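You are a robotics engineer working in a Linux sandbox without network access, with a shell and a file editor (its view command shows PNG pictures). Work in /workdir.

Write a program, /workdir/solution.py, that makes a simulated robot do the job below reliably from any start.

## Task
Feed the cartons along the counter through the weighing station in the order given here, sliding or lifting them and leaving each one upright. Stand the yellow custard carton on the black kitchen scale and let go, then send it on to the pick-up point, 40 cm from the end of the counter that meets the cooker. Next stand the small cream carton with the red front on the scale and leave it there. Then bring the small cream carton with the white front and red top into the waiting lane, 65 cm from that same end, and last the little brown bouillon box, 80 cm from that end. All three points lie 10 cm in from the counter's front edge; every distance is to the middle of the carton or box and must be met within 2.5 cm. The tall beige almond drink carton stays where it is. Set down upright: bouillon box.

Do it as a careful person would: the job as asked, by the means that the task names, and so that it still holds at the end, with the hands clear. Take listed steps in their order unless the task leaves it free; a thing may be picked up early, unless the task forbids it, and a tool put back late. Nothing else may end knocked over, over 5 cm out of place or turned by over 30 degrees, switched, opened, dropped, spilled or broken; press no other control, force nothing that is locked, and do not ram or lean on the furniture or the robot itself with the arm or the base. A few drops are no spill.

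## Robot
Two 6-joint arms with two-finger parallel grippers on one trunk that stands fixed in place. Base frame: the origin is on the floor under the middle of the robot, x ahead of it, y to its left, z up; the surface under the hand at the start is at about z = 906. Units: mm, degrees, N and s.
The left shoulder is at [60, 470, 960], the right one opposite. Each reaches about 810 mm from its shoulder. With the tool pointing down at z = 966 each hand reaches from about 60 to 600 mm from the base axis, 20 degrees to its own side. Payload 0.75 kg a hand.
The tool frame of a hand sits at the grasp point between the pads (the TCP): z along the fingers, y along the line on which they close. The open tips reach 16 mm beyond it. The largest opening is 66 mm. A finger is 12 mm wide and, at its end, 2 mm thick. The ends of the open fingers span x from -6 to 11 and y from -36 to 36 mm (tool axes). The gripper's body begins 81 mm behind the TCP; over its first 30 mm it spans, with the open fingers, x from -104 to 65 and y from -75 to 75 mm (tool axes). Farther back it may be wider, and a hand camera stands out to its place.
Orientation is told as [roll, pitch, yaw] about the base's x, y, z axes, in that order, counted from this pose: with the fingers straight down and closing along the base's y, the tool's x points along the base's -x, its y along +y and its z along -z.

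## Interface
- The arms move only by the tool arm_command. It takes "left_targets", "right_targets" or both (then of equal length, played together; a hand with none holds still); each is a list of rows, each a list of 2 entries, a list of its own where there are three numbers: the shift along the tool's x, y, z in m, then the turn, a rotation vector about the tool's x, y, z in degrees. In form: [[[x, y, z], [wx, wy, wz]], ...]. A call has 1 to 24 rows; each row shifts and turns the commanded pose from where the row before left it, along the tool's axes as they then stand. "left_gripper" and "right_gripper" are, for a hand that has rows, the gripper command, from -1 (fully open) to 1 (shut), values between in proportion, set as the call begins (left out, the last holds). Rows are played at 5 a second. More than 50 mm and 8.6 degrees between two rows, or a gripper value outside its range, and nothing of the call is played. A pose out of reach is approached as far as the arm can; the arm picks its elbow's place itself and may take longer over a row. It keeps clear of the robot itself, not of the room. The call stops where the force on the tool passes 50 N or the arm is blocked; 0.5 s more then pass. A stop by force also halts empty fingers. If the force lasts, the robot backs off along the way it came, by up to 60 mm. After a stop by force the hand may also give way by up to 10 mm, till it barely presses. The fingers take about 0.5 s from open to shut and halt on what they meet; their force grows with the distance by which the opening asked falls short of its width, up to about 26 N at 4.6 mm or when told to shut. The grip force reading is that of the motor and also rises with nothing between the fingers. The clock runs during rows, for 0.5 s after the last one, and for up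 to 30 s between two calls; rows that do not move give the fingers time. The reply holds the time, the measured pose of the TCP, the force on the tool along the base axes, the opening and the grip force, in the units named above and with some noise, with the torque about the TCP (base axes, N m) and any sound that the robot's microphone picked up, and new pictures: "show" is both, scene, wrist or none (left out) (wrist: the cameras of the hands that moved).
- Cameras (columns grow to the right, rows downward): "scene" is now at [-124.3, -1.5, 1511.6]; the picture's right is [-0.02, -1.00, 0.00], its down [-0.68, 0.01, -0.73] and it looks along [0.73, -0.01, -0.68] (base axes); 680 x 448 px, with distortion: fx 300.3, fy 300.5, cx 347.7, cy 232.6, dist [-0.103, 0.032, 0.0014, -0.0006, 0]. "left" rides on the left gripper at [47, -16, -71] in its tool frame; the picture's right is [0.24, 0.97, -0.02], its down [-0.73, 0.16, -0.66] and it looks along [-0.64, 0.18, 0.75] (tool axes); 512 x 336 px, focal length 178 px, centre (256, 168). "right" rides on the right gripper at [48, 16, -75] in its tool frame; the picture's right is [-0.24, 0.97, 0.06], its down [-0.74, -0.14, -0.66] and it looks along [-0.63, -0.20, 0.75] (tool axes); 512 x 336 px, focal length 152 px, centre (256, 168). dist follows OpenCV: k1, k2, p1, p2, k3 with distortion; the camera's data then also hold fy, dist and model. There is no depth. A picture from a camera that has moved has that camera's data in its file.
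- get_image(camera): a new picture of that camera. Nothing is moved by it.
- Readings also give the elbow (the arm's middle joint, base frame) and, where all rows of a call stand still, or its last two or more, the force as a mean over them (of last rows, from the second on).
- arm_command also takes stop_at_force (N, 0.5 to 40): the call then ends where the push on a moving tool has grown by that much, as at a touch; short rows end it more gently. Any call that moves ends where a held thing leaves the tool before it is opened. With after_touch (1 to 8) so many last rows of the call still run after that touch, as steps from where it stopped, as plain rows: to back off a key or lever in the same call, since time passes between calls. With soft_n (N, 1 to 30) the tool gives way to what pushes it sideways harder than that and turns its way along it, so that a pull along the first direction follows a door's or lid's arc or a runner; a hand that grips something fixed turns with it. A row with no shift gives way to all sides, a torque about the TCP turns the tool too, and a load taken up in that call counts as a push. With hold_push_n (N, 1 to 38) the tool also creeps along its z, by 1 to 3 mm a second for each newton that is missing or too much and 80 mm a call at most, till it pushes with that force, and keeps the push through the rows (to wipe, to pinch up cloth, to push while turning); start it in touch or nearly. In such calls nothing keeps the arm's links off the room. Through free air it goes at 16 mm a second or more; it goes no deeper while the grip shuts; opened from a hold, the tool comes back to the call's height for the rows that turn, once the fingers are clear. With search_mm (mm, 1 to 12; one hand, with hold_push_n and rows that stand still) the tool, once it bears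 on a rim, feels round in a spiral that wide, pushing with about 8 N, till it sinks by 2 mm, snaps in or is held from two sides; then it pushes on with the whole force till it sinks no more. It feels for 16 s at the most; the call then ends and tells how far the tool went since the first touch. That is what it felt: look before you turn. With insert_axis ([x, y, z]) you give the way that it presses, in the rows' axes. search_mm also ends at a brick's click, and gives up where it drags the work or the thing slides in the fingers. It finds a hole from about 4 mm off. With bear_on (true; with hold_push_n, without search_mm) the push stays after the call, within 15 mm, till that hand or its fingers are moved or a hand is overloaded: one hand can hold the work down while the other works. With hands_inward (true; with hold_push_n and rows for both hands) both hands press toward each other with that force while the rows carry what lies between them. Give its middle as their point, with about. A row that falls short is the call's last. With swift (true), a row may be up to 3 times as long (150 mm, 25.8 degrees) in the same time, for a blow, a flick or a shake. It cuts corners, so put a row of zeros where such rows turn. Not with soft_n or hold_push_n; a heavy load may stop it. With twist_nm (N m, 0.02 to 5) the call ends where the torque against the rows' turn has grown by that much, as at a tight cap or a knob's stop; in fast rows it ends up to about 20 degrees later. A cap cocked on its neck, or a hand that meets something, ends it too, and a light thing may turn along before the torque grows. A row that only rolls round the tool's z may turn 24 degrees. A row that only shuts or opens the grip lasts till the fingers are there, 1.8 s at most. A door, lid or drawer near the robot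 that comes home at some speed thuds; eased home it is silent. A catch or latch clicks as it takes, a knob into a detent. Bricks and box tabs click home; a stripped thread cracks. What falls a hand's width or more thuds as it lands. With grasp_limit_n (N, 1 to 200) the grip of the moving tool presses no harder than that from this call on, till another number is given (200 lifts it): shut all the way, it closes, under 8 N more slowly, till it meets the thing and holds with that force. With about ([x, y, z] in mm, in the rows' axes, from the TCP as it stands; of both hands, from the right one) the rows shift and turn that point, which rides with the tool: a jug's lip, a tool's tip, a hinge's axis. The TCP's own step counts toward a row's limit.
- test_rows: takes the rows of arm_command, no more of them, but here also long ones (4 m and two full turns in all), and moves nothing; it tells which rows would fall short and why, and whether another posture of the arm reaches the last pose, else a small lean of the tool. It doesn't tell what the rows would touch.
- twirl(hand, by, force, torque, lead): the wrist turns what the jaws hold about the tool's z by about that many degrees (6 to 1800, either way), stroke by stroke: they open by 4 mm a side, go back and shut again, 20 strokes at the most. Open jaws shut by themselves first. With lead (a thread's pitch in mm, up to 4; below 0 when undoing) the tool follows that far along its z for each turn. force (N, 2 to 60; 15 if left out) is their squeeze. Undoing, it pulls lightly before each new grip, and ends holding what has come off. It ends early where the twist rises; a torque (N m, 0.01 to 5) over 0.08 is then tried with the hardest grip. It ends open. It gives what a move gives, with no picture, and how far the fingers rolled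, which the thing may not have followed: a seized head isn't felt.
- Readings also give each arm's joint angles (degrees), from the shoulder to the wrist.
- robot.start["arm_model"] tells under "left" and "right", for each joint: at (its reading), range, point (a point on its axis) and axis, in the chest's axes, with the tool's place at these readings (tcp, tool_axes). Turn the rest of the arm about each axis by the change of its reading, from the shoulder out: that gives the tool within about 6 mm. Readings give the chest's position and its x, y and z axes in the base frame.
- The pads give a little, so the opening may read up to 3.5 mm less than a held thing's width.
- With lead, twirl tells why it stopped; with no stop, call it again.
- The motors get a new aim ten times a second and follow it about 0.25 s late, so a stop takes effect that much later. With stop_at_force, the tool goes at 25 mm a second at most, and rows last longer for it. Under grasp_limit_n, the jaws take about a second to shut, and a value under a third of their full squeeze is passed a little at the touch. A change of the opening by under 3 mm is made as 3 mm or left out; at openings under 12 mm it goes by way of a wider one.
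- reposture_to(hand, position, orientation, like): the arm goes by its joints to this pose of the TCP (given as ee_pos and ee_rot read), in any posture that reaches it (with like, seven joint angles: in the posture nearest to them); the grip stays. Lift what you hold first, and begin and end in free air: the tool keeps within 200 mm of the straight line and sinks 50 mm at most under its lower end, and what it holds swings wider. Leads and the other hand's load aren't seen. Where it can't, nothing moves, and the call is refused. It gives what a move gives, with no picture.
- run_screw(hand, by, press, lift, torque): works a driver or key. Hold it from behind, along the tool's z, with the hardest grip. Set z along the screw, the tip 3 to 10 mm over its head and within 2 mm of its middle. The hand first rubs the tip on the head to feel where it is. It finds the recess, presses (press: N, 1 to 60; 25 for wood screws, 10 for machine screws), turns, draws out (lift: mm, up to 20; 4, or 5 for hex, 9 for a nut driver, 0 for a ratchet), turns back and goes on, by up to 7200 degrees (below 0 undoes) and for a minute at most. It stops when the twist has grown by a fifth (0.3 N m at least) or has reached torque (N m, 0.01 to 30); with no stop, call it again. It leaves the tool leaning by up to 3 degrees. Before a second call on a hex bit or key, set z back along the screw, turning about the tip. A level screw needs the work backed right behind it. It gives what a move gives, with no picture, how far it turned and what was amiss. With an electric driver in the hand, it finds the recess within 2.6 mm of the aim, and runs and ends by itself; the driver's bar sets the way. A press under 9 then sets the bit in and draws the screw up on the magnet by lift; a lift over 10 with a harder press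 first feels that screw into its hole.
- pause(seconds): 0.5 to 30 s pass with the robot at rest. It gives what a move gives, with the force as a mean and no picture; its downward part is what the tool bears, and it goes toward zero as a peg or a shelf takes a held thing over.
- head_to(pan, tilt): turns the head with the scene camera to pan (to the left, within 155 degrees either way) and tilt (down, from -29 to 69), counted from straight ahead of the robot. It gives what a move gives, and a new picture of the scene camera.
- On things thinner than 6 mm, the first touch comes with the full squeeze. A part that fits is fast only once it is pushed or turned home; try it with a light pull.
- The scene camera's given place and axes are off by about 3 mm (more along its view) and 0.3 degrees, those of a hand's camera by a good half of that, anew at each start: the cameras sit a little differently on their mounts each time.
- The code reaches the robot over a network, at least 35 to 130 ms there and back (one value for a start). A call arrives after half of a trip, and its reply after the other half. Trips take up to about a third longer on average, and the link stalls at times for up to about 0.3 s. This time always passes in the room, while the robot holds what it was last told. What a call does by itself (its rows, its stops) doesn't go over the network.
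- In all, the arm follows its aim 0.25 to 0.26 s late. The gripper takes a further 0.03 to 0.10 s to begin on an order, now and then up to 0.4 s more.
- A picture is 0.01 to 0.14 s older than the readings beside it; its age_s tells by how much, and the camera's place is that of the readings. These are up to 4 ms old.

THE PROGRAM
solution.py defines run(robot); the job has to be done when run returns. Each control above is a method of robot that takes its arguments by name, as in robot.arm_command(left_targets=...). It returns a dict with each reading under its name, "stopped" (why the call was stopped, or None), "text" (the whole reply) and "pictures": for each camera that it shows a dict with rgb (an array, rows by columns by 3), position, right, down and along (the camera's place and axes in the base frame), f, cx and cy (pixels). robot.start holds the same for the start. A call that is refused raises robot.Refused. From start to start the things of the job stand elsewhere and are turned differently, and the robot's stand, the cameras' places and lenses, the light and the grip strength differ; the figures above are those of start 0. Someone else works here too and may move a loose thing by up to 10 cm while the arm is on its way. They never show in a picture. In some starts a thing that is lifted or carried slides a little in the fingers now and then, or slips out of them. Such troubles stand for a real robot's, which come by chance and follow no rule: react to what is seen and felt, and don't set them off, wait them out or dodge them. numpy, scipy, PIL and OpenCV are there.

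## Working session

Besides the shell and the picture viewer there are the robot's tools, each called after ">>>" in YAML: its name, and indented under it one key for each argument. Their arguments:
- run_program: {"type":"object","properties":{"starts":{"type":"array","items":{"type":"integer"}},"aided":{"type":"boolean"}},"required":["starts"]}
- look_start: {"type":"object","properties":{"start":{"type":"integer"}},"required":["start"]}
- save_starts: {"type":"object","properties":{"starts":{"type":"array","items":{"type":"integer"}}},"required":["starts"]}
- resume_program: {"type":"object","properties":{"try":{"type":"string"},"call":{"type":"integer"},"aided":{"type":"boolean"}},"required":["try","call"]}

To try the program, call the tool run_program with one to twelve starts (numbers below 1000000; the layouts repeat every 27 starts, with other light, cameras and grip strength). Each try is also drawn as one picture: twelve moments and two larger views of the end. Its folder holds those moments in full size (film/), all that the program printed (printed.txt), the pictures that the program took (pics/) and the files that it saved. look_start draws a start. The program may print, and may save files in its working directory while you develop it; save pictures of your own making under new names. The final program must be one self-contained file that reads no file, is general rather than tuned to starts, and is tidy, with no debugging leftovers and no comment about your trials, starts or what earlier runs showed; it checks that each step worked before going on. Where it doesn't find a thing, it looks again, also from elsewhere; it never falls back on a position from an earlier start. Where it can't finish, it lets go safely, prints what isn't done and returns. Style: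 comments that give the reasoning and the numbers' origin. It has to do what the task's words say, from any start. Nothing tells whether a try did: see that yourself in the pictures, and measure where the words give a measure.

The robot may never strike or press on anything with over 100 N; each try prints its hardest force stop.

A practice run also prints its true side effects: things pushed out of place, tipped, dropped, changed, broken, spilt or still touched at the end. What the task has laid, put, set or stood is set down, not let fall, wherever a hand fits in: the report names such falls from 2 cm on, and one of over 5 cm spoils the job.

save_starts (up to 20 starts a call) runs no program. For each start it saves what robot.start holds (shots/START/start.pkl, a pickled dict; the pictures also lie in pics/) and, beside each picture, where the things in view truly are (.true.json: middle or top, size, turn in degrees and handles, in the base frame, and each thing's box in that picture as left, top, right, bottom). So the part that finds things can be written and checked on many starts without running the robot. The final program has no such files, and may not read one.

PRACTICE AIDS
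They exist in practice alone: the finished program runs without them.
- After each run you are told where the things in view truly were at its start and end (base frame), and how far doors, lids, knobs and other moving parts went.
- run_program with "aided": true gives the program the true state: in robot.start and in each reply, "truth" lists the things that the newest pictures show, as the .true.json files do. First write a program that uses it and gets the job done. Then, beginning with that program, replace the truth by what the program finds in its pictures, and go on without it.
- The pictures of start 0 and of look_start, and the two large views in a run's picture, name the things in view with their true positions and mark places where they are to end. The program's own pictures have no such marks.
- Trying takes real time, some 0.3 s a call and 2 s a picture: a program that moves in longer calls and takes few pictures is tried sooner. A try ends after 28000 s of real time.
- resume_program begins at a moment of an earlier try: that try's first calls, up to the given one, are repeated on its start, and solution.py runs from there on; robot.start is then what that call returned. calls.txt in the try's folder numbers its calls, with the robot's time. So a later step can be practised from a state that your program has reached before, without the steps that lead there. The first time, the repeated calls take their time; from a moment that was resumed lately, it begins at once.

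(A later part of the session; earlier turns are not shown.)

>>> run_program:
  starts: [405,406,407,408,409,410,411,412,413]

```text
start 405: the program ran to its end; ended at 243 s after 112 calls; force stops 0; side effects: none; picture: runs/042_start405/film.png
truly, at the start (base frame, mm): custard carton middle [501.0, -180.0, 972.0], turned -93.0 degrees; kitchen scale pan top [598.0, -10.0, 923.0], turned -94.0 degrees; counter worktop top [573.0, -10.0, 906.0], turned -90.0 degrees; light cream carton middle [506.0, -311.0, 972.0], turned -34.0 degrees; light cream carton middle [479.0, -391.0, 972.0], turned -8.0 degrees; bouillon box middle [397.0, -451.0, 941.0], turned -90.0 degrees; lid middle [479.0, -391.0, 1036.0], turned -8.0 degrees; lid middle [506.0, -311.0, 1036.0], turned -34.0 degrees; saucepan lid middle [412.0, 700.0, 1041.0], turned 0.0 degrees; lid middle [501.0, -180.0, 1036.0], turned -93.0 degrees; saucepan middle [496.0, 700.0, 974.0], turned 0.0 degrees; blender speed dial middle [625.0, -361.0, 990.0], turned to 0.0 degrees (shut 0.0, open 120.0); wooden spatula middle [699.0, 417.0, 1063.0], turned 159.0 degrees; slotted spoon middle [701.0, 364.0, 1076.0], turned -141.0 degrees; blender jug middle [688.0, -434.0, 1158.0], turned -124.0 degrees; whisk middle [730.0, 430.0, 1059.0], turned 140.0 degrees
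truly, at the end (base frame, mm): custard carton middle [364.0, 126.0, 972.0], turned -39.0 degrees; counter worktop top [573.0, -10.0, 906.0], turned -90.0 degrees; light cream carton middle [588.0, -23.0, 990.0], turned 24.0 degrees; light cream carton middle [365.0, -122.0, 972.0], turned 30.0 degrees; bouillon box middle [364.0, -270.0, 941.0], turned -115.0 degrees; mug middle [76.0, -820.0, 953.0], turned -25.0 degrees; saucepan lid middle [412.0, 700.0, 1041.0], turned 0.0 degrees; sponge middle [-127.0, -732.0, 922.0]; saucepan middle [496.0, 700.0, 974.0], turned 0.0 degrees; cooker oven dial middle [249.0, 619.0, 828.0], turned to 0.0 degrees (shut 0.0, open 260.0); kettle lid middle [13.0, -1022.0, 1120.0], turned to -0.0 degrees (shut 0.0, open 82.0); kettle switch middle [-39.0, -925.0, 943.0], turned to 0.0 degrees (shut 0.0, open 14.0); cooker front right knob middle [248.0, 735.0, 828.0], turned to 0.0 degrees (shut 0.0, open 160.0); kettle middle [-15.0, -1022.0, 1019.0], turned -180.0 degrees; cooker back right knob middle [248.0, 852.0, 828.0], turned to 0.0 degrees (shut 0.0, open 160.0); kettle base middle [17.0, -1022.0, 917.0], turned -180.0 degrees
truly, parts that move: blender speed dial turns from 0 (shut) to 120 (open) degrees: 0 at the start, 0 to 0 on the way, 0 at the end; cooker oven dial turns from 0 (shut) to 260 (open) degrees: 0 at the start, 0 to 0 on the way, 0 at the end; cooker front right knob turns from 0 (shut) to 160 (open) degrees: 0 at the start, 0 to 0 on the way, 0 at the end; cooker back right knob turns from 0 (shut) to 160 (open) degrees: 0 at the start, 0 to 0 on the way, 0 at the end; microwave door turns from 0 (shut) to 100 (open) degrees: 0 at the start, 0 to 0 on the way, 0 at the end; kitchen scale tare button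 slides from 0 (shut) to 2 (open) mm: -0 at the start, -0 to -0 on the way, -0 at the end; top counter drawer slides from 0 (shut) to 475 (open) mm: 0 at the start, 0 to 0 on the way, 0 at the end; kettle lid turns from 0 (shut) to 82 (open) degrees: -0 at the start, -0 to -0 on the way, -0 at the end

start 406: the program ran to its end; ended at 239 s after 110 calls; force stops 0; side effects: none; picture: runs/042_start406/film.png
truly, at the start (base frame, mm): custard carton middle [531.0, -215.0, 968.0], turned -98.0 degrees; kitchen scale pan top [623.0, -43.0, 920.0], turned -92.0 degrees; counter worktop top [564.0, -112.0, 902.0], turned -91.0 degrees; light cream carton middle [548.0, -318.0, 968.0], turned -54.0 degrees; light cream carton middle [493.0, -411.0, 968.0], turned 46.0 degrees; bouillon box middle [362.0, -462.0, 938.0], turned -91.0 degrees; lid middle [493.0, -411.0, 1033.0], turned 46.0 degrees; saucepan lid middle [423.0, 602.0, 1037.0], turned -1.0 degrees; lid middle [548.0, -318.0, 1033.0], turned -54.0 degrees; blender speed dial middle [543.0, -558.0, 986.0], turned to 0.0 degrees (shut 0.0, open 120.0); saucepan middle [506.0, 600.0, 971.0], turned -1.0 degrees; blender jug middle [635.0, -531.0, 1154.0], turned -59.0 degrees; lid middle [531.0, -215.0, 1033.0], turned -98.0 degrees; blender lid middle [622.0, -510.0, 1264.0], turned -59.0 degrees; blender middle [622.0, -510.0, 977.0], turned -59.0 degrees; cooker oven dial middle [258.0, 525.0, 825.0], turned to 0.0 degrees (shut 0.0, open 260.0)
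truly, at the end (base frame, mm): custard carton middle [352.0, 37.0, 968.0], turned -60.0 degrees; kitchen scale pan top [623.0, -43.0, 920.0], turned -92.0 degrees; counter worktop top [564.0, -112.0, 902.0], turned -91.0 degrees; light cream carton middle [609.0, -53.0, 986.0], turned -11.0 degrees; light cream carton middle [350.0, -215.0, 968.0], turned 79.0 degrees; bouillon box middle [348.0, -362.0, 938.0], turned -91.0 degrees; saucepan lid middle [423.0, 602.0, 1037.0], turned -1.0 degrees; mug middle [-25.0, -811.0, 949.0], turned -44.0 degrees; saucepan middle [506.0, 600.0, 971.0], turned -1.0 degrees; cooker front right knob middle [260.0, 642.0, 825.0], turned to 0.0 degrees (shut 0.0, open 160.0); cooker oven dial middle [258.0, 525.0, 825.0], turned to 0.0 degrees (shut 0.0, open 260.0); sponge middle [-190.0, -825.0, 918.0]; cooker back right knob middle [263.0, 758.0, 825.0], turned to 0.0 degrees (shut 0.0, open 160.0); kettle switch middle [-72.0, -1011.0, 940.0], turned to 0.0 degrees (shut 0.0, open 14.0); cooker back left knob middle [266.0, 874.0, 825.0], turned to 0.0 degrees (shut 0.0, open 160.0)
truly, parts that move: blender speed dial turns from 0 (shut) to 120 (open) degrees: 0 at the start, 0 to 0 on the way, 0 at the end; cooker oven dial turns from 0 (shut) to 260 (open) degrees: 0 at the start, 0 to 0 on the way, 0 at the end; cooker front right knob turns from 0 (shut) to 160 (open) degrees: 0 at the start, 0 to 0 on the way, 0 at the end; cooker back right knob turns from 0 (shut) to 160 (open) degrees: 0 at the start, 0 to 0 on the way, 0 at the end; cooker back left knob turns from 0 (shut) to 160 (open) degrees: 0 at the start, 0 to 0 on the way, 0 at the end; kitchen scale tare button slides from 0 (shut) to 2 (open) mm: -0 at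 the start, -0 to -0 on the way, -0 at the end; top counter drawer slides from 0 (shut) to 475 (open) mm: 0 at the start, 0 to 0 on the way, 0 at the end; kettle switch turns from 0 (shut) to 14 (open) degrees: 0 at the start, 0 to 0 on the way, 0 at the end

start 407: the program ran to its end; ended at 598 s after 113 calls; force stops 0; side effects: none; picture: runs/042_start407/film.png
truly, at the start (base frame, mm): custard carton middle [675.0, -92.0, 980.0], turned -92.0 degrees; kitchen scale pan top [693.0, 78.0, 932.0], turned -82.0 degrees; counter worktop top [632.0, -15.0, 914.0], turned -84.0 degrees; light cream carton middle [675.0, -217.0, 980.0], turned -69.0 degrees; light cream carton middle [646.0, -339.0, 980.0], turned -125.0 degrees; bouillon box middle [547.0, -410.0, 950.0], turned -84.0 degrees; saucepan lid middle [404.0, 676.0, 1049.0], turned 6.0 degrees; saucepan middle [487.0, 684.0, 983.0], turned 6.0 degrees; cooker oven dial middle [249.0, 580.0, 837.0], turned to 0.0 degrees (shut 0.0, open 260.0); slotted spoon middle [660.0, 430.0, 1085.0], turned 162.0 degrees; wooden spoon middle [684.0, 373.0, 1072.0], turned -123.0 degrees; lid middle [646.0, -339.0, 1045.0], turned -125.0 degrees; cooker front right knob middle [238.0, 696.0, 837.0], turned to 0.0 degrees (shut 0.0, open 160.0); lid middle [675.0, -217.0, 1045.0], turned -69.0 degrees; wooden spatula middle [704.0, 461.0, 1071.0], turned 102.0 degrees; lid middle [675.0, -92.0, 1045.0], turned -92.0 degrees
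truly, at the end (base frame, mm): custard carton middle [675.0, -92.0, 980.0], turned -92.0 degrees; kitchen scale pan top [693.0, 78.0, 932.0], turned -82.0 degrees; counter worktop top [632.0, -15.0, 914.0], turned -84.0 degrees; light cream carton middle [675.0, -217.0, 980.0], turned -69.0 degrees; light cream carton middle [646.0, -339.0, 980.0], turned -125.0 degrees; bouillon box middle [547.0, -410.0, 950.0], turned -84.0 degrees; saucepan lid middle [404.0, 676.0, 1049.0], turned 6.0 degrees; sponge middle [-29.0, -815.0, 930.0]; saucepan middle [487.0, 684.0, 983.0], turned 6.0 degrees; mug middle [144.0, -875.0, 961.0], turned 41.0 degrees; cooker oven dial middle [249.0, 580.0, 837.0], turned to 0.0 degrees (shut 0.0, open 260.0); cooker front right knob middle [238.0, 696.0, 837.0], turned to 0.0 degrees (shut 0.0, open 160.0); kettle switch middle [111.0, -985.0, 952.0], turned to 0.0 degrees (shut 0.0, open 14.0); cooker back right knob middle [226.0, 812.0, 837.0], turned to 0.0 degrees (shut 0.0, open 160.0); kettle lid middle [172.0, -1076.0, 1128.0], turned to -0.0 degrees (shut 0.0, open 82.0)
truly, parts that move: cooker oven dial turns from 0 (shut) to 260 (open) degrees: 0 at the start, 0 to 0 on the way, 0 at the end; cooker front right knob turns from 0 (shut) to 160 (open) degrees: 0 at the start, 0 to 0 on the way, 0 at the end; cooker back right knob turns from 0 (shut) to 160 (open) degrees: 0 at the start, 0 to 0 on the way, 0 at the end; blender speed dial turns from 0 (shut) to 120 (open) degrees: 0 at the start, 0 to 0 on the way, 0 at the end; kitchen scale tare button slides from 0 (shut) to 2 (open) mm: -0 at the start, -0 to -0 on the way, -0 at the end; top counter drawer slides from 0 (shut) to 475 (open) mm: 0 at the start, 0 to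 0 on the way, 0 at the end; kettle switch turns from 0 (shut) to 14 (open) degrees: 0 at the start, 0 to 0 on the way, 0 at the end; kettle lid turns from 0 (shut) to 82 (open) degrees: -0 at the start, -0 to -0 on the way, -0 at the end
Stopped: the custard carton did not get to its place.
Not done: custard carton to the scale.
Not done: custard carton to the point 400 mm from the cooker.
Not done: red-fronted cream carton to the scale.
Not done: white-fronted cream carton to the point 650 mm from the cooker.
Not done: bouillon box to the point 800 mm from the cooker.

start 408: the program ran to its end; ended at 240 s after 111 calls; force stops 0; side effects: none; picture: runs/042_start408/film.png
truly, at the start (base frame, mm): custard carton middle [639.0, -471.0, 976.0], turned -103.0 degrees; kitchen scale pan top [692.0, -292.0, 928.0], turned -88.0 degrees; counter worktop top [669.0, -320.0, 910.0], turned -84.0 degrees; light cream carton middle [645.0, -566.0, 976.0], turned 136.0 degrees; light cream carton middle [609.0, -654.0, 976.0], turned -101.0 degrees; bouillon box middle [508.0, -729.0, 946.0], turned -84.0 degrees; saucepan lid middle [439.0, 371.0, 1045.0], turned 6.0 degrees; saucepan middle [522.0, 379.0, 979.0], turned 6.0 degrees; cooker back right knob middle [261.0, 506.0, 833.0], turned to 0.0 degrees (shut 0.0, open 160.0); cooker front right knob middle [273.0, 390.0, 833.0], turned to 0.0 degrees (shut 0.0, open 160.0); kitchen scale tare button middle [589.0, -350.0, 929.0], slid to -0.0 (shut 0.0, open 2.0); lid middle [639.0, -471.0, 1041.0], turned -103.0 degrees; cooker back left knob middle [249.0, 621.0, 833.0], turned to 0.0 degrees (shut 0.0, open 160.0); cooker oven dial middle [285.0, 274.0, 833.0], turned to 0.0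 degrees (shut 0.0, open 260.0); lid middle [645.0, -566.0, 1041.0], turned 136.0 degrees; iron skillet middle [636.0, 709.0, 961.0], turned 156.0 degrees
truly, at the end (base frame, mm): custard carton middle [441.0, -201.0, 976.0], turned -106.0 degrees; kitchen scale pan top [692.0, -292.0, 928.0], turned -88.0 degrees; counter worktop top [669.0, -320.0, 910.0], turned -84.0 degrees; light cream carton middle [692.0, -292.0, 994.0], turned 176.0 degrees; light cream carton middle [467.0, -444.0, 976.0], turned -79.0 degrees; bouillon box middle [482.0, -592.0, 946.0], turned -59.0 degrees; cooker back left knob middle [249.0, 621.0, 833.0], turned to 0.0 degrees (shut 0.0, open 160.0); cooker back right knob middle [261.0, 506.0, 833.0], turned to 0.0 degrees (shut 0.0, open 160.0); saucepan lid middle [439.0, 371.0, 1045.0], turned 6.0 degrees; saucepan middle [522.0, 379.0, 979.0], turned 6.0 degrees; cooker front right knob middle [273.0, 390.0, 833.0], turned to 0.0 degrees (shut 0.0, open 160.0)
truly, parts that move: cooker back right knob turns from 0 (shut) to 160 (open) degrees: 0 at the start, 0 to 0 on the way, 0 at the end; cooker front right knob turns from 0 (shut) to 160 (open) degrees: 0 at the start, 0 to 0 on the way, 0 at the end; kitchen scale tare button slides from 0 (shut) to 2 (open) mm: -0 at the start, -0 to -0 on the way, -0 at the end; cooker back left knob turns from 0 (shut) to 160 (open) degrees: 0 at the start, 0 to 0 on the way, 0 at the end; cooker oven dial turns from 0 (shut) to 260 (open) degrees: 0 at the start, 0 to 0 on the way, 0 at the end; cooker front left knob turns from 0 (shut) to 160 (open) degrees: 0 at the start, 0 to 0 on the way, 0 at the end; top counter drawer slides from 0 (shut) to 475 (open) mm: 0 at the start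, 0 to 0 on the way, 0 at the end; blender speed dial turns from 0 (shut) to 120 (open) degrees: 0 at the start, 0 to 0 on the way, 0 at the end

start 409: the program ran to its end; ended at 419 s after 188 calls; force stops 0; side effects: none; picture: runs/042_start409/film.png
truly, at the start (base frame, mm): custard carton middle [514.0, -85.0, 971.0], turned -94.0 degrees; kitchen scale pan top [572.0, 99.0, 922.0], turned -86.0 degrees; counter worktop top [588.0, 27.0, 904.0], turned -84.0 degrees; light cream carton middle [505.0, -179.0, 971.0], turned -133.0 degrees; light cream carton middle [485.0, -331.0, 971.0], turned -26.0 degrees; bouillon box middle [352.0, -394.0, 940.0], turned -84.0 degrees; lid middle [485.0, -331.0, 1035.0], turned -26.0 degrees; lid middle [505.0, -179.0, 1035.0], turned -133.0 degrees; saucepan lid middle [362.0, 719.0, 1040.0], turned 6.0 degrees; lid middle [514.0, -85.0, 1035.0], turned -94.0 degrees; saucepan middle [444.0, 727.0, 973.0], turned 6.0 degrees; slotted spoon middle [623.0, 426.0, 1075.0], turned -169.0 degrees; wooden spatula middle [646.0, 475.0, 1062.0], turned 131.0 degrees; blender speed dial middle [617.0, -249.0, 989.0], turned to 0.0 degrees (shut 0.0, open 120.0); cooker oven dial middle [207.0, 623.0, 827.0], turned to 0.0 degrees (shut 0.0, open 260.0); wooden spoon middle [671.0, 388.0, 1063.0], turned -94.0 degrees
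truly, at the end (base frame, mm): custard carton middle [363.0, 156.0, 971.0], turned -106.0 degrees; kitchen scale pan top [572.0, 99.0, 922.0], turned -86.0 degrees; counter worktop top [588.0, 27.0, 904.0], turned -84.0 degrees; light cream carton middle [576.0, 98.0, 989.0], turned -114.0 degrees; light cream carton middle [390.0, -94.0, 971.0], turned 4.0 degrees; bouillon box middle [402.0, -247.0, 940.0], turned -85.0 degrees; saucepan lid middle [362.0, 719.0, 1040.0], turned 6.0 degrees; mug middle [152.0, -766.0, 952.0], turned 47.0 degrees; sponge middle [-75.0, -771.0, 921.0]; saucepan middle [444.0, 727.0, 973.0], turned 6.0 degrees; cooker oven dial middle [207.0, 623.0, 827.0], turned to 0.0 degrees (shut 0.0, open 260.0); kettle switch middle [64.0, -942.0, 942.0], turned to 0.0 degrees (shut 0.0, open 14.0); kettle lid middle [126.0, -1033.0, 1119.0], turned to -0.0 degrees (shut 0.0, open 82.0); cooker front right knob middle [195.0, 739.0, 827.0], turned to 0.0 degrees (shut 0.0, open 160.0); kettle middle [98.0, -1035.0, 1018.0], turned -174.0 degrees; top sink unit drawer middle [32.0, -887.0, 782.0], slid to 0.0 (shut 0.0, open 475.0)
truly, parts that move: blender speed dial turns from 0 (shut) to 120 (open) degrees: 0 at the start, 0 to 0 on the way, 0 at the end; cooker oven dial turns from 0 (shut) to 260 (open) degrees: 0 at the start, 0 to 0 on the way, 0 at the end; cooker front right knob turns from 0 (shut) to 160 (open) degrees: 0 at the start, 0 to 0 on the way, 0 at the end; cooker back right knob turns from 0 (shut) to 160 (open) degrees: 0 at the start, 0 to 0 on the way, 0 at the end; kitchen scale tare button slides from 0 (shut) to 2 (open) mm: -0 at the start, -0 to -0 on the way, -0 at the end; top counter drawer slides from 0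 (shut) to 475 (open) mm: 0 at the start, 0 to 0 on the way, 0 at the end; top sink unit drawer slides from 0 (shut) to 475 (open) mm: 0 at the start, 0 to 0 on the way, 0 at the end; kettle lid turns from 0 (shut) to 82 (open) degrees: -0 at the start, -0 to -0 on the way, -0 at the end
The right arm stopped while moving the white-fronted cream carton: stopped in row 5 (right hand): the held thing left the tool; the commanded pose is now the measured one

start 410: the program ran to its end; ended at 299 s after 154 calls; force stops 0; side effects: none; picture: runs/042_start410/film.png
truly, at the start (base frame, mm): custard carton middle [551.0, -217.0, 982.0], turned -103.0 degrees; kitchen scale pan top [625.0, -65.0, 934.0], turned -102.0 degrees; counter worktop top [599.0, -57.0, 916.0], turned -89.0 degrees; light cream carton middle [588.0, -362.0, 982.0], turned 143.0 degrees; light cream carton middle [519.0, -452.0, 982.0], turned 36.0 degrees; bouillon box middle [377.0, -528.0, 952.0], turned -89.0 degrees; saucepan lid middle [423.0, 648.0, 1051.0], turned 1.0 degrees; lid middle [519.0, -452.0, 1047.0], turned 36.0 degrees; saucepan middle [506.0, 651.0, 985.0], turned 1.0 degrees; cooker oven dial middle [262.0, 564.0, 839.0], turned to 0.0 degrees (shut 0.0, open 260.0); lid middle [588.0, -362.0, 1047.0], turned 143.0 degrees; lid middle [551.0, -217.0, 1047.0], turned -103.0 degrees; cooker front right knob middle [259.0, 680.0, 839.0], turned to 0.0 degrees (shut 0.0, open 160.0); blender speed dial middle [662.0, -435.0, 1000.0], turned to 0.0 degrees (shut 0.0, open 120.0)
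truly, at the end (base frame, mm): custard carton middle [386.0, 73.0, 982.0], turned -96.0 degrees; kitchen scale pan top [625.0, -65.0, 934.0], turned -102.0 degrees; counter worktop top [599.0, -57.0, 916.0], turned -89.0 degrees; light cream carton middle [614.0, -76.0, 1000.0], turned -148.0 degrees; light cream carton middle [392.0, -172.0, 982.0], turned 76.0 degrees; bouillon box middle [395.0, -321.0, 952.0], turned -62.0 degrees; saucepan lid middle [423.0, 648.0, 1051.0], turned 1.0 degrees; mug middle [110.0, -862.0, 963.0], turned -28.0 degrees; saucepan middle [506.0, 651.0, 985.0], turned 1.0 degrees; sponge middle [-120.0, -806.0, 932.0]; cooker oven dial middle [262.0, 564.0, 839.0], turned to 0.0 degrees (shut 0.0, open 260.0); cooker front right knob middle [259.0, 680.0, 839.0], turned to 0.0 degrees (shut 0.0, open 160.0); kettle switch middle [8.0, -986.0, 954.0], turned to 0.0 degrees (shut 0.0, open 14.0); cooker back right knob middle [256.0, 797.0, 839.0], turned to 0.0 degrees (shut 0.0, open 160.0); kettle lid middle [62.0, -1082.0, 1130.0], turned to -0.0 degrees (shut 0.0, open 82.0); kettle middle [34.0, -1082.0, 1030.0], turned -179.0 degrees
truly, parts that move: cooker oven dial turns from 0 (shut) to 260 (open) degrees: 0 at the start, 0 to 0 on the way, 0 at the end; cooker front right knob turns from 0 (shut) to 160 (open) degrees: 0 at the start, 0 to 0 on the way, 0 at the end; blender speed dial turns from 0 (shut) to 120 (open) degrees: 0 at the start, 0 to 0 on the way, 0 at the end; cooker back right knob turns from 0 (shut) to 160 (open) degrees: 0 at the start, 0 to 0 on the way, 0 at the end; kitchen scale tare button slides from 0 (shut) to 2 (open) mm: -0 at the start, -0 to -0 on the way, -0 at the end; top counter drawer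 slides from 0 (shut) to 475 (open) mm: 0 at the start, 0 to 0 on the way, 0 at the end; microwave door turns from 0 (shut) to 100 (open) degrees: 0 at the start, 0 to 0 on the way, 0 at the end; kettle switch turns from 0 (shut) to 14 (open) degrees: 0 at the start, 0 to 0 on the way, 0 at the end
The right arm stopped while moving the custard carton: stopped in row 5 (right hand): the held thing left the tool; the commanded pose is now the measured one

start 411: the program ran to its end; ended at 285 s after 136 calls; force stops 3, the hardest at 50 N; side effects: none; picture: runs/042_start411/film.png
truly, at the start (base frame, mm): custard carton middle [489.0, -244.0, 975.0], turned -75.0 degrees; kitchen scale pan top [603.0, -64.0, 926.0], turned -81.0 degrees; counter worktop top [565.0, -121.0, 908.0], turned -95.0 degrees; light cream carton middle [467.0, -383.0, 975.0], turned -14.0 degrees; light cream carton middle [432.0, -463.0, 975.0], turned 130.0 degrees; bouillon box middle [325.0, -490.0, 944.0], turned -95.0 degrees; saucepan lid middle [475.0, 601.0, 1043.0], turned -5.0 degrees; lid middle [432.0, -463.0, 1039.0], turned 130.0 degrees; lid middle [467.0, -383.0, 1039.0], turned -14.0 degrees; saucepan middle [558.0, 593.0, 977.0], turned -5.0 degrees; lid middle [489.0, -244.0, 1039.0], turned -75.0 degrees; cooker oven dial middle [304.0, 537.0, 831.0], turned to 0.0 degrees (shut 0.0, open 260.0); blender speed dial middle [520.0, -501.0, 993.0], turned to 0.0 degrees (shut 0.0, open 120.0); cooker front right knob middle [315.0, 652.0, 831.0], turned to 0.0 degrees (shut 0.0, open 160.0); wooden spatula middle [746.0, 355.0, 1066.0], turned 131.0 degrees; blender jug middle [582.0, -575.0, 1161.0], turned -125.0 degrees
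truly, at the end (base frame, mm): custard carton middle [370.0, 35.0, 975.0], turned -47.0 degrees; kitchen scale pan top [603.0, -64.0, 926.0], turned -81.0 degrees; counter worktop top [565.0, -121.0, 908.0], turned -95.0 degrees; light cream carton middle [595.0, -76.0, 993.0], turned 35.0 degrees; light cream carton middle [352.0, -212.0, 975.0], turned 172.0 degrees; bouillon box middle [330.0, -360.0, 944.0], turned -96.0 degrees; mug middle [-41.0, -756.0, 956.0], turned 1.0 degrees; saucepan lid middle [475.0, 601.0, 1043.0], turned -5.0 degrees; saucepan middle [558.0, 593.0, 977.0], turned -5.0 degrees; cooker front right knob middle [315.0, 652.0, 831.0], turned to 0.0 degrees (shut 0.0, open 160.0); cooker oven dial middle [304.0, 537.0, 831.0], turned to 0.0 degrees (shut 0.0, open 260.0); cooker back right knob middle [326.0, 768.0, 831.0], turned to 0.0 degrees (shut 0.0, open 160.0); sponge middle [-240.0, -778.0, 924.0]; kettle switch middle [-135.0, -972.0, 946.0], turned to 0.0 degrees (shut 0.0, open 14.0); kettle lid middle [-92.0, -1074.0, 1123.0], turned to -0.0 degrees (shut 0.0, open 82.0)
truly, parts that move: cooker oven dial turns from 0 (shut) to 260 (open) degrees: 0 at the start, 0 to 0 on the way, 0 at the end; blender speed dial turns from 0 (shut) to 120 (open) degrees: 0 at the start, 0 to 0 on the way, 0 at the end; cooker front right knob turns from 0 (shut) to 160 (open) degrees: 0 at the start, 0 to 0 on the way, 0 at the end; cooker back right knob turns from 0 (shut) to 160 (open) degrees: 0 at the start, 0 to 0 on the way, 0 at the end; kitchen scale tare button slides from 0 (shut) to 2 (open) mm: -0 at the start, -0 to -0 on the way, -0 at the end; top counter drawer slides from 0 (shut) to 475 (open) mm: 0 at the start, 0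 to 0 on the way, 0 at the end; kettle switch turns from 0 (shut) to 14 (open) degrees: 0 at the start, 0 to 0 on the way, 0 at the end; kettle lid turns from 0 (shut) to 82 (open) degrees: -0 at the start, -0 to -0 on the way, -0 at the end
The right arm stopped while moving the red-fronted cream carton: stopped in row 9 (right hand): the held thing left the tool; the commanded pose is now the measured one
The right arm got stuck with the white-fronted cream carton and sets it down on the way.
The right arm stopped while moving the white-fronted cream carton: stopped in row 2 (right hand): the force on the tool passed its limit at 50 N (the readings are from after the stop); the commanded pose is now the measured one

start 412: the program ran to its end; ended at 244 s after 116 calls; force stops 0; side effects: none; picture: runs/042_start412/film.png
truly, at the start (base frame, mm): custard carton middle [511.0, -484.0, 982.0], turned -89.0 degrees; kitchen scale pan top [581.0, -295.0, 933.0], turned -79.0 degrees; counter worktop top [563.0, -354.0, 915.0], turned -94.0 degrees; light cream carton middle [506.0, -622.0, 982.0], turned -170.0 degrees; light cream carton middle [469.0, -697.0, 982.0], turned 48.0 degrees; bouillon box middle [313.0, -737.0, 951.0], turned -94.0 degrees; saucepan lid middle [450.0, 364.0, 1050.0], turned -4.0 degrees; lid middle [511.0, -484.0, 1046.0], turned -89.0 degrees; kitchen scale tare button middle [489.0, -368.0, 934.0], slid to -0.0 (shut 0.0, open 2.0); saucepan middle [533.0, 359.0, 984.0], turned -4.0 degrees; lid middle [506.0, -622.0, 1046.0], turned -170.0 degrees; lid middle [469.0, -697.0, 1046.0], turned 48.0 degrees; cooker back right knob middle [296.0, 527.0, 838.0], turned to 0.0 degrees (shut 0.0, open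 160.0); cooker front right knob middle [289.0, 411.0, 838.0], turned to 0.0 degrees (shut 0.0, open 160.0); kitchen scale middle [564.0, -298.0, 924.0], turned -79.0 degrees; cooker back left knob middle [304.0, 643.0, 838.0], turned to 0.0 degrees (shut 0.0, open 160.0)
truly, at the end (base frame, mm): custard carton middle [356.0, -201.0, 982.0], turned -76.0 degrees; kitchen scale pan top [581.0, -295.0, 933.0], turned -79.0 degrees; counter worktop top [563.0, -354.0, 915.0], turned -94.0 degrees; light cream carton middle [586.0, -293.0, 1000.0], turned -148.0 degrees; light cream carton middle [346.0, -449.0, 982.0], turned 81.0 degrees; bouillon box middle [332.0, -593.0, 951.0], turned -68.0 degrees; cooker back left knob middle [304.0, 643.0, 838.0], turned to 0.0 degrees (shut 0.0, open 160.0); cooker back right knob middle [296.0, 527.0, 838.0], turned to 0.0 degrees (shut 0.0, open 160.0); saucepan lid middle [450.0, 364.0, 1050.0], turned -4.0 degrees; cooker front left knob middle [311.0, 759.0, 838.0], turned to 0.0 degrees (shut 0.0, open 160.0); lid middle [346.0, -449.0, 1046.0], turned 81.0 degrees; cooker front right knob middle [289.0, 411.0, 838.0], turned to 0.0 degrees (shut 0.0, open 160.0); saucepan middle [533.0, 359.0, 984.0], turned -4.0 degrees
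truly, parts that move: kitchen scale tare button slides from 0 (shut) to 2 (open) mm: -0 at the start, -0 to -0 on the way, -0 at the end; cooker back right knob turns from 0 (shut) to 160 (open) degrees: 0 at the start, 0 to 0 on the way, 0 at the end; cooker front right knob turns from 0 (shut) to 160 (open) degrees: 0 at the start, 0 to 0 on the way, 0 at the end; cooker back left knob turns from 0 (shut) to 160 (open) degrees: 0 at the start, 0 to 0 on the way, 0 at the end; cooker front left knob turns from 0 (shut) to 160 (open) degrees: 0 at the start, 0 to 0 on the way, 0 at the end; blender speed dial turns from 0 (shut) to 120 (open) degrees: 0 at the start, 0 to 0 on the way, 0 at the end; top counter drawer slides from 0 (shut) to 475 (open) mm: 0 at the start, 0 to 0 on the way, 0 at the end

start 413: the program ran to its end; ended at 545 s after 208 calls; force stops 0; side effects: none; picture: runs/042_start413/film.png
truly, at the start (base frame, mm): custard carton middle [478.0, -672.0, 979.0], turned -112.0 degrees; kitchen scale pan top [613.0, -613.0, 930.0], turned -142.0 degrees; light cream carton middle [365.0, -766.0, 979.0], turned 111.0 degrees; light cream carton middle [281.0, -856.0, 979.0], turned -45.0 degrees; bouillon box middle [150.0, -820.0, 948.0], turned -131.0 degrees; lid middle [478.0, -672.0, 1043.0], turned -112.0 degrees; kitchen scale tare button middle [505.0, -565.0, 931.0], slid to -0.0 (shut 0.0, open 2.0); lid middle [365.0, -766.0, 1043.0], turned 111.0 degrees; kitchen scale middle [602.0, -599.0, 921.0], turned -142.0 degrees
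truly, at the end (base frame, mm): custard carton middle [443.0, -442.0, 979.0], turned -97.0 degrees; kitchen scale pan top [613.0, -613.0, 930.0], turned -142.0 degrees; counter worktop top [509.0, -688.0, 912.0], turned -131.0 degrees; light cream carton middle [614.0, -616.0, 997.0], turned 133.0 degrees; light cream carton middle [280.0, -630.0, 979.0], turned -43.0 degrees; bouillon box middle [180.0, -734.0, 948.0], turned -106.0 degrees
truly, parts that move: kitchen scale tare button slides from 0 (shut) to 2 (open) mm: -0 at the start, -0 to -0 on the way, -0 at the end; blender speed dial turns from 0 (shut) to 120 (open) degrees: 0 at the start, 0 to 0 on the way, 0 at the end; top counter drawer slides from 0 (shut) to 475 (open) mm: 0 at the start, 0 to 0 on the way, 0 at the end; microwave door turns from 0 (shut) to 100 (open) degrees: 0 at the start, 0 to 0 on the way, 0 at the end
```

View /workdir/runs/042_start407/film.png

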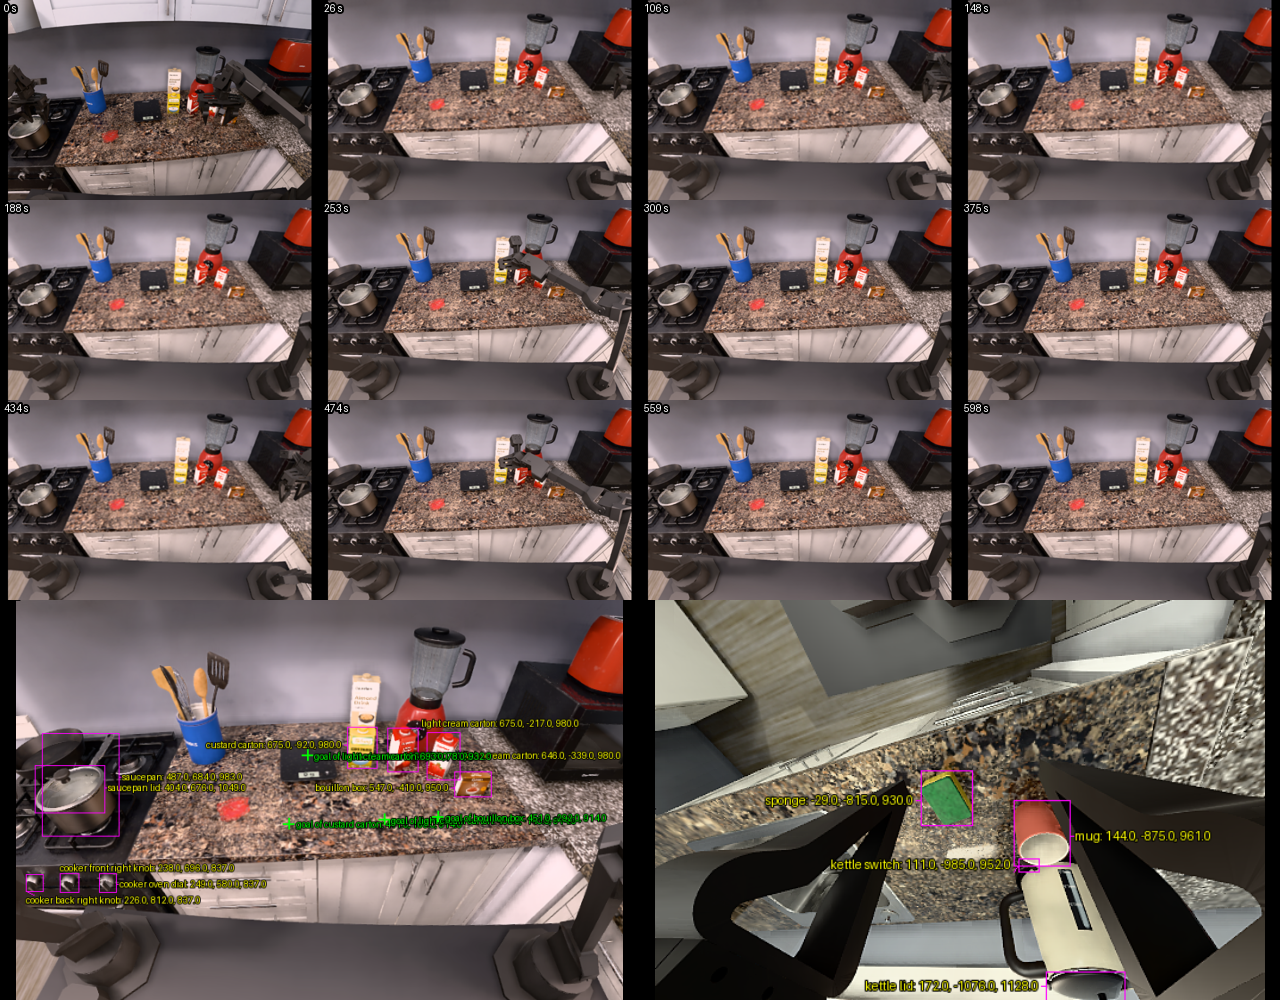

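```bash
cd /workdir && cp solution.py tmp/final_b0f8.py && for s in 407 411 413; do echo == $s; awk '{printf "%s%s ", ($4=="arm_command"?"a":($4=="get_image"?"I":"H")), int($2)}' runs/042_start$s/calls.txt; echo; done; ls runs/042_start407/pics | grep png | tr '\n' ' '
```

```text
== 407
a2 a6 a9 H11 H12 a26 a29 I29 a35 I35 a39 I39 a43 I43 a47 I47 I77 a98 I99 I99 a106 a109 I110 a133 a137 I137 I138 a144 a148 I148 a173 a177 I177 I177 a183 a187 I187 a210 a214 I214 I214 a221 a225 I225 a248 a252 I253 I253 a259 a263 I263 a285 a289 I289 I289 a296 a300 I300 a323 a327 I327 I327 a334 a337 I337 a360 a364 I364 I364 a370 a374 I374 a396 a400 I400 I401 a407 a411 I411 a433 a437 I437 I437 a444 a448 I448 a469 a473 I473 I474 a480 a484 I484 a507 a511 I511 I511 a517 a521 I521 a544 a548 I548 I548 a555 a559 I559 a583 a587 I587 I587 a594 a597 
== 411
a3 a7 H9 H10 a25 a28 I28 a34 I34 a38 I38 a41 I42 a45 I45 I76 a79 I79 I80 a83 I83 a85 a86 a91 a93 I93 a95 a96 a98 a101 a103 a105 a108 I108 I108 a111 I111 I112 a114 I115 a117 a118 a122 a124 I124 a127 a128 a130 a132 a135 a137 a139 a141 I142 a147 I147 I147 a150 I150 a152 a153 a158 a160 I160 a162 a165 a166 a168 a171 I171 a175 I175 I175 a178 I178 a180 a181 a186 a188 I188 a190 a191 a193 a195 a198 a199 a201 a204 I204 I204 a209 I209 I209 a212 I212 a214 a215 a220 a222 I222 a224 a226 a228 a231 a232 a233 a234 a235 a237 a238 a240 a241 a242 a244 a247 I247 a251 a253 I253 I254 a257 I257 a259 a260 a265 I265 a267 a269 a271 a273 a275 a277 I277 a281 a284 I284 
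== 413
a2 a6 H8 H10 a24 I24 a30 I30 a33 I33 a37 I37 a40 I40 a43 I43 a47 I47 I77 a83 I83 a89 I89 I89 a99 a102 I102 I102 a105 I105 a107 a108 a109 a114 a116 I116 a119 a120 a123 a125 a128 a130 I130 I130 a134 I134 I134 a136 I136 a139 a140 a144 a147 I147 a148 a151 a152 a155 a157 a159 a161 I161 a195 a198 I198 I199 a206 I206 I207 a214 I214 a219 I220 I220 a229 I229 I229 a237 I237 a242 I242 I242 a252 I252 I252 a259 I259 a264 I265 I265 a274 I274 I274 a282 I282 a287 I287 I287 a296 I297 I297 a304 I304 a309 I309 I309 a319 I319 I319 a326 I326 a332 I332 I332 a341 I341 I341 a349 I349 a354 I354 I354 a364 I364 I364 a372 I372 a377 I377 I377 a387 I387 I387 a395 I395 a400 I400 I401 a410 I410 I410 a418 I418 a423 I423 I423 a433 I433 I433 a440 I440 a445 I446 I446 a455 I455 I455 a458 I458 a460 a461 a466 a468 I468 a470 a472 a474 a477 a478 a480 a483 I483 I483 a487 I487 I487 a490 I490 a492 a493 a497 a499 I499 a501 a503 a505 a507 a509 a511 a514 I514 a519 I519 I519 a522 I522 a524 a525 a530 I530 a532 a535 a536 a538 a541 I541 a544 I545 
000_left.png 000_right.png 000_scene.png 005_scene.png 006_scene.png 010_right.png 013_right.png 015_right.png 018_right.png 020_right.png 021_scene.png 024_right.png 025_scene.png 029_scene.png 033_right.png 034_scene.png 038_scene.png 042_right.png 043_scene.png 047_scene.png 051_right.png 052_scene.png 055_scene.png 059_right.png 060_scene.png 063_scene.png 067_right.png 068_scene.png 071_scene.png 075_right.png 076_scene.png 079_scene.png 083_right.png 084_scene.png 087_scene.png 091_right.png 092_scene.png 095_scene.png 099_right.png 100_scene.png 103_scene.png 107_right.png 108_scene.png 111_scene.png 115_right.png 116_scene.png 119_scene.png 122_right.png 123_scene.png 126_scene.png 129_right.png 130_scene.png 
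```

```bash
cd /workdir && ./build.sh a_core.py b_calib.py c_see.py d_plan.py e_job.py z_dev.py && python3 - <<'EOF'
from PIL import Image
d='runs/042_start407/pics/'
ims=[Image.open(d+n) for n in('033_right.png','034_scene.png')]
W=Image.new('RGB',(1024+680,672));W.paste(ims[0].resize((1024,672)),(0,0));W.paste(ims[1].crop((280,40,580,300)).resize((680,590)),(1024,0));W.save('tmp/v407.png')
EOF
```

```text
(no output)
```

View /workdir/tmp/v407.png

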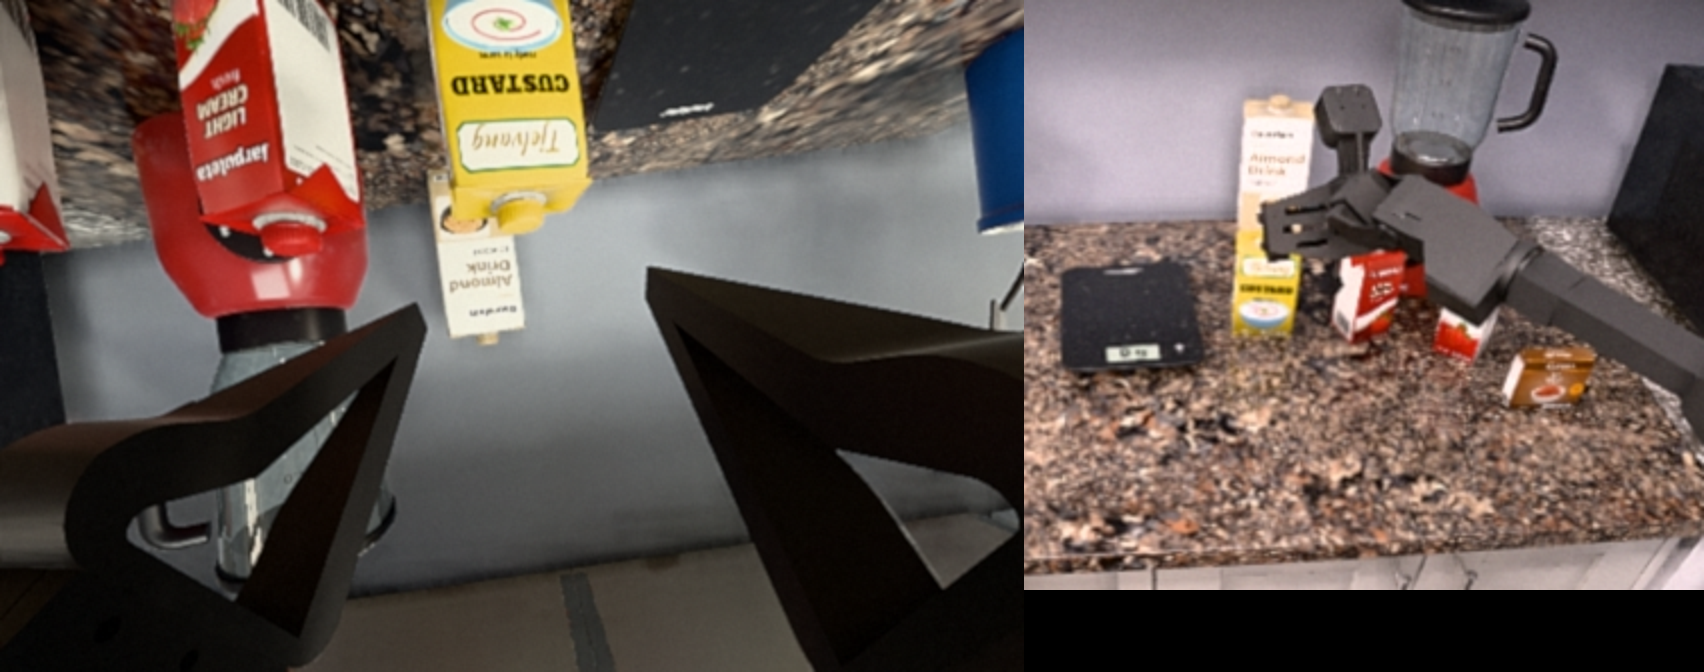

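>>> run_program:
  starts: [407,411,413]

```text
start 407: the program ran to its end; ended at 687 s after 158 calls; force stops 0; side effects: none; picture: runs/043_start407/film.png
truly, at the start (base frame, mm): custard carton middle [675.0, -92.0, 980.0], turned -92.0 degrees; kitchen scale pan top [693.0, 78.0, 932.0], turned -82.0 degrees; counter worktop top [632.0, -15.0, 914.0], turned -84.0 degrees; light cream carton middle [675.0, -217.0, 980.0], turned -69.0 degrees; light cream carton middle [646.0, -339.0, 980.0], turned -125.0 degrees; bouillon box middle [547.0, -410.0, 950.0], turned -84.0 degrees; saucepan lid middle [404.0, 676.0, 1049.0], turned 6.0 degrees; saucepan middle [487.0, 684.0, 983.0], turned 6.0 degrees; cooker oven dial middle [249.0, 580.0, 837.0], turned to 0.0 degrees (shut 0.0, open 260.0); slotted spoon middle [660.0, 430.0, 1085.0], turned 162.0 degrees; wooden spoon middle [684.0, 373.0, 1072.0], turned -123.0 degrees; lid middle [646.0, -339.0, 1045.0], turned -125.0 degrees; cooker front right knob middle [238.0, 696.0, 837.0], turned to 0.0 degrees (shut 0.0, open 160.0); lid middle [675.0, -217.0, 1045.0], turned -69.0 degrees; wooden spatula middle [704.0, 461.0, 1071.0], turned 102.0 degrees; lid middle [675.0, -92.0, 1045.0], turned -92.0 degrees
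truly, at the end (base frame, mm): custard carton middle [678.0, 85.0, 998.0], turned -95.0 degrees; kitchen scale pan top [693.0, 78.0, 932.0], turned -82.0 degrees; counter worktop top [632.0, -15.0, 914.0], turned -84.0 degrees; light cream carton middle [675.0, -217.0, 980.0], turned -69.0 degrees; light cream carton middle [646.0, -339.0, 980.0], turned -125.0 degrees; bouillon box middle [547.0, -410.0, 950.0], turned -84.0 degrees; saucepan lid middle [404.0, 676.0, 1049.0], turned 6.0 degrees; sponge middle [-29.0, -815.0, 930.0]; mug middle [144.0, -875.0, 961.0], turned 41.0 degrees; saucepan middle [487.0, 684.0, 983.0], turned 6.0 degrees; cooker oven dial middle [249.0, 580.0, 837.0], turned to 0.0 degrees (shut 0.0, open 260.0); cooker front right knob middle [238.0, 696.0, 837.0], turned to 0.0 degrees (shut 0.0, open 160.0); kettle switch middle [111.0, -985.0, 952.0], turned to 0.0 degrees (shut 0.0, open 14.0); cooker back right knob middle [226.0, 812.0, 837.0], turned to 0.0 degrees (shut 0.0, open 160.0); kettle lid middle [172.0, -1076.0, 1128.0], turned to -0.0 degrees (shut 0.0, open 82.0)
truly, parts that move: cooker oven dial turns from 0 (shut) to 260 (open) degrees: 0 at the start, 0 to 0 on the way, 0 at the end; cooker front right knob turns from 0 (shut) to 160 (open) degrees: 0 at the start, 0 to 0 on the way, 0 at the end; cooker back right knob turns from 0 (shut) to 160 (open) degrees: 0 at the start, 0 to 0 on the way, 0 at the end; blender speed dial turns from 0 (shut) to 120 (open) degrees: 0 at the start, 0 to 0 on the way, 0 at the end; kitchen scale tare button slides from 0 (shut) to 2 (open) mm: -0 at the start, -0 to -0 on the way, -0 at the end; top counter drawer slides from 0 (shut) to 475 (open) mm: 0 at the start, 0 to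 0 on the way, 0 at the end; kettle lid turns from 0 (shut) to 82 (open) degrees: -0 at the start, -0 to -0 on the way, -0 at the end; kettle switch turns from 0 (shut) to 14 (open) degrees: 0 at the start, 0 to 0 on the way, 0 at the end
Stopped: the custard carton did not get to its place.
Not done: custard carton to the scale.
Not done: custard carton to the point 400 mm from the cooker.
Not done: red-fronted cream carton to the scale.
Not done: white-fronted cream carton to the point 650 mm from the cooker.
Not done: bouillon box to the point 800 mm from the cooker.

start 411: the program ran to its end; ended at 299 s after 143 calls; force stops 0; side effects: none; picture: runs/043_start411/film.png
truly, at the start (base frame, mm): custard carton middle [489.0, -244.0, 975.0], turned -75.0 degrees; kitchen scale pan top [603.0, -64.0, 926.0], turned -81.0 degrees; counter worktop top [565.0, -121.0, 908.0], turned -95.0 degrees; light cream carton middle [467.0, -383.0, 975.0], turned -14.0 degrees; light cream carton middle [432.0, -463.0, 975.0], turned 130.0 degrees; bouillon box middle [325.0, -490.0, 944.0], turned -95.0 degrees; saucepan lid middle [475.0, 601.0, 1043.0], turned -5.0 degrees; lid middle [432.0, -463.0, 1039.0], turned 130.0 degrees; lid middle [467.0, -383.0, 1039.0], turned -14.0 degrees; saucepan middle [558.0, 593.0, 977.0], turned -5.0 degrees; lid middle [489.0, -244.0, 1039.0], turned -75.0 degrees; cooker oven dial middle [304.0, 537.0, 831.0], turned to 0.0 degrees (shut 0.0, open 260.0); blender speed dial middle [520.0, -501.0, 993.0], turned to 0.0 degrees (shut 0.0, open 120.0); cooker front right knob middle [315.0, 652.0, 831.0], turned to 0.0 degrees (shut 0.0, open 160.0); wooden spatula middle [746.0, 355.0, 1066.0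], turned 131.0 degrees; blender jug middle [582.0, -575.0, 1161.0], turned -125.0 degrees
truly, at the end (base frame, mm): custard carton middle [370.0, 35.0, 975.0], turned -39.0 degrees; kitchen scale pan top [603.0, -64.0, 926.0], turned -81.0 degrees; counter worktop top [565.0, -121.0, 908.0], turned -95.0 degrees; light cream carton middle [590.0, -74.0, 993.0], turned 49.0 degrees; light cream carton middle [345.0, -211.0, 975.0], turned 172.0 degrees; bouillon box middle [330.0, -361.0, 944.0], turned -96.0 degrees; mug middle [-41.0, -756.0, 956.0], turned 1.0 degrees; saucepan lid middle [475.0, 601.0, 1043.0], turned -5.0 degrees; saucepan middle [558.0, 593.0, 977.0], turned -5.0 degrees; cooker front right knob middle [315.0, 652.0, 831.0], turned to 0.0 degrees (shut 0.0, open 160.0); cooker oven dial middle [304.0, 537.0, 831.0], turned to 0.0 degrees (shut 0.0, open 260.0); cooker back right knob middle [326.0, 768.0, 831.0], turned to 0.0 degrees (shut 0.0, open 160.0); sponge middle [-240.0, -778.0, 924.0]; kettle switch middle [-135.0, -972.0, 946.0], turned to 0.0 degrees (shut 0.0, open 14.0); kettle lid middle [-92.0, -1074.0, 1123.0], turned to -0.0 degrees (shut 0.0, open 82.0)
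truly, parts that move: cooker oven dial turns from 0 (shut) to 260 (open) degrees: 0 at the start, 0 to 0 on the way, 0 at the end; blender speed dial turns from 0 (shut) to 120 (open) degrees: 0 at the start, 0 to 0 on the way, 0 at the end; cooker front right knob turns from 0 (shut) to 160 (open) degrees: 0 at the start, 0 to 0 on the way, 0 at the end; cooker back right knob turns from 0 (shut) to 160 (open) degrees: 0 at the start, 0 to 0 on the way, 0 at the end; kitchen scale tare button slides from 0 (shut) to 2 (open) mm: -0 at the start, -0 to -0 on the way, -0 at the end; top counter drawer slides from 0 (shut) to 475 (open) mm: 0 at the start, 0 to 0 on the way, 0 at the end; kettle switch turns from 0 (shut) to 14 (open) degrees: 0 at the start, 0 to 0 on the way, 0 at the end; kettle lid turns from 0 (shut) to 82 (open) degrees: -0 at the start, -0 to -0 on the way, -0 at the end
The right arm stopped while moving the custard carton: stopped in row 6 (right hand): the held thing left the tool; the commanded pose is now the measured one
The right arm stopped while moving the white-fronted cream carton: stopped in row 7 (right hand): the held thing left the tool; the commanded pose is now the measured one

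start 413: the program ran to its end; ended at 251 s after 117 calls; force stops 0; side effects: none; picture: runs/043_start413/film.png
truly, at the start (base frame, mm): custard carton middle [478.0, -672.0, 979.0], turned -112.0 degrees; kitchen scale pan top [613.0, -613.0, 930.0], turned -142.0 degrees; light cream carton middle [365.0, -766.0, 979.0], turned 111.0 degrees; light cream carton middle [281.0, -856.0, 979.0], turned -45.0 degrees; bouillon box middle [150.0, -820.0, 948.0], turned -131.0 degrees; lid middle [478.0, -672.0, 1043.0], turned -112.0 degrees; kitchen scale tare button middle [505.0, -565.0, 931.0], slid to -0.0 (shut 0.0, open 2.0); lid middle [365.0, -766.0, 1043.0], turned 111.0 degrees; kitchen scale middle [602.0, -599.0, 921.0], turned -142.0 degrees
truly, at the end (base frame, mm): custard carton middle [443.0, -443.0, 979.0], turned -106.0 degrees; kitchen scale pan top [613.0, -613.0, 930.0], turned -142.0 degrees; counter worktop top [509.0, -688.0, 912.0], turned -131.0 degrees; light cream carton middle [617.0, -615.0, 997.0], turned 134.0 degrees; light cream carton middle [279.0, -630.0, 979.0], turned -43.0 degrees; bouillon box middle [178.0, -735.0, 948.0], turned -106.0 degrees
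truly, parts that move: kitchen scale tare button slides from 0 (shut) to 2 (open) mm: -0 at the start, -0 to -0 on the way, -0 at the end; blender speed dial turns from 0 (shut) to 120 (open) degrees: 0 at the start, 0 to 0 on the way, 0 at the end; top counter drawer slides from 0 (shut) to 475 (open) mm: 0 at the start, 0 to 0 on the way, 0 at the end
```

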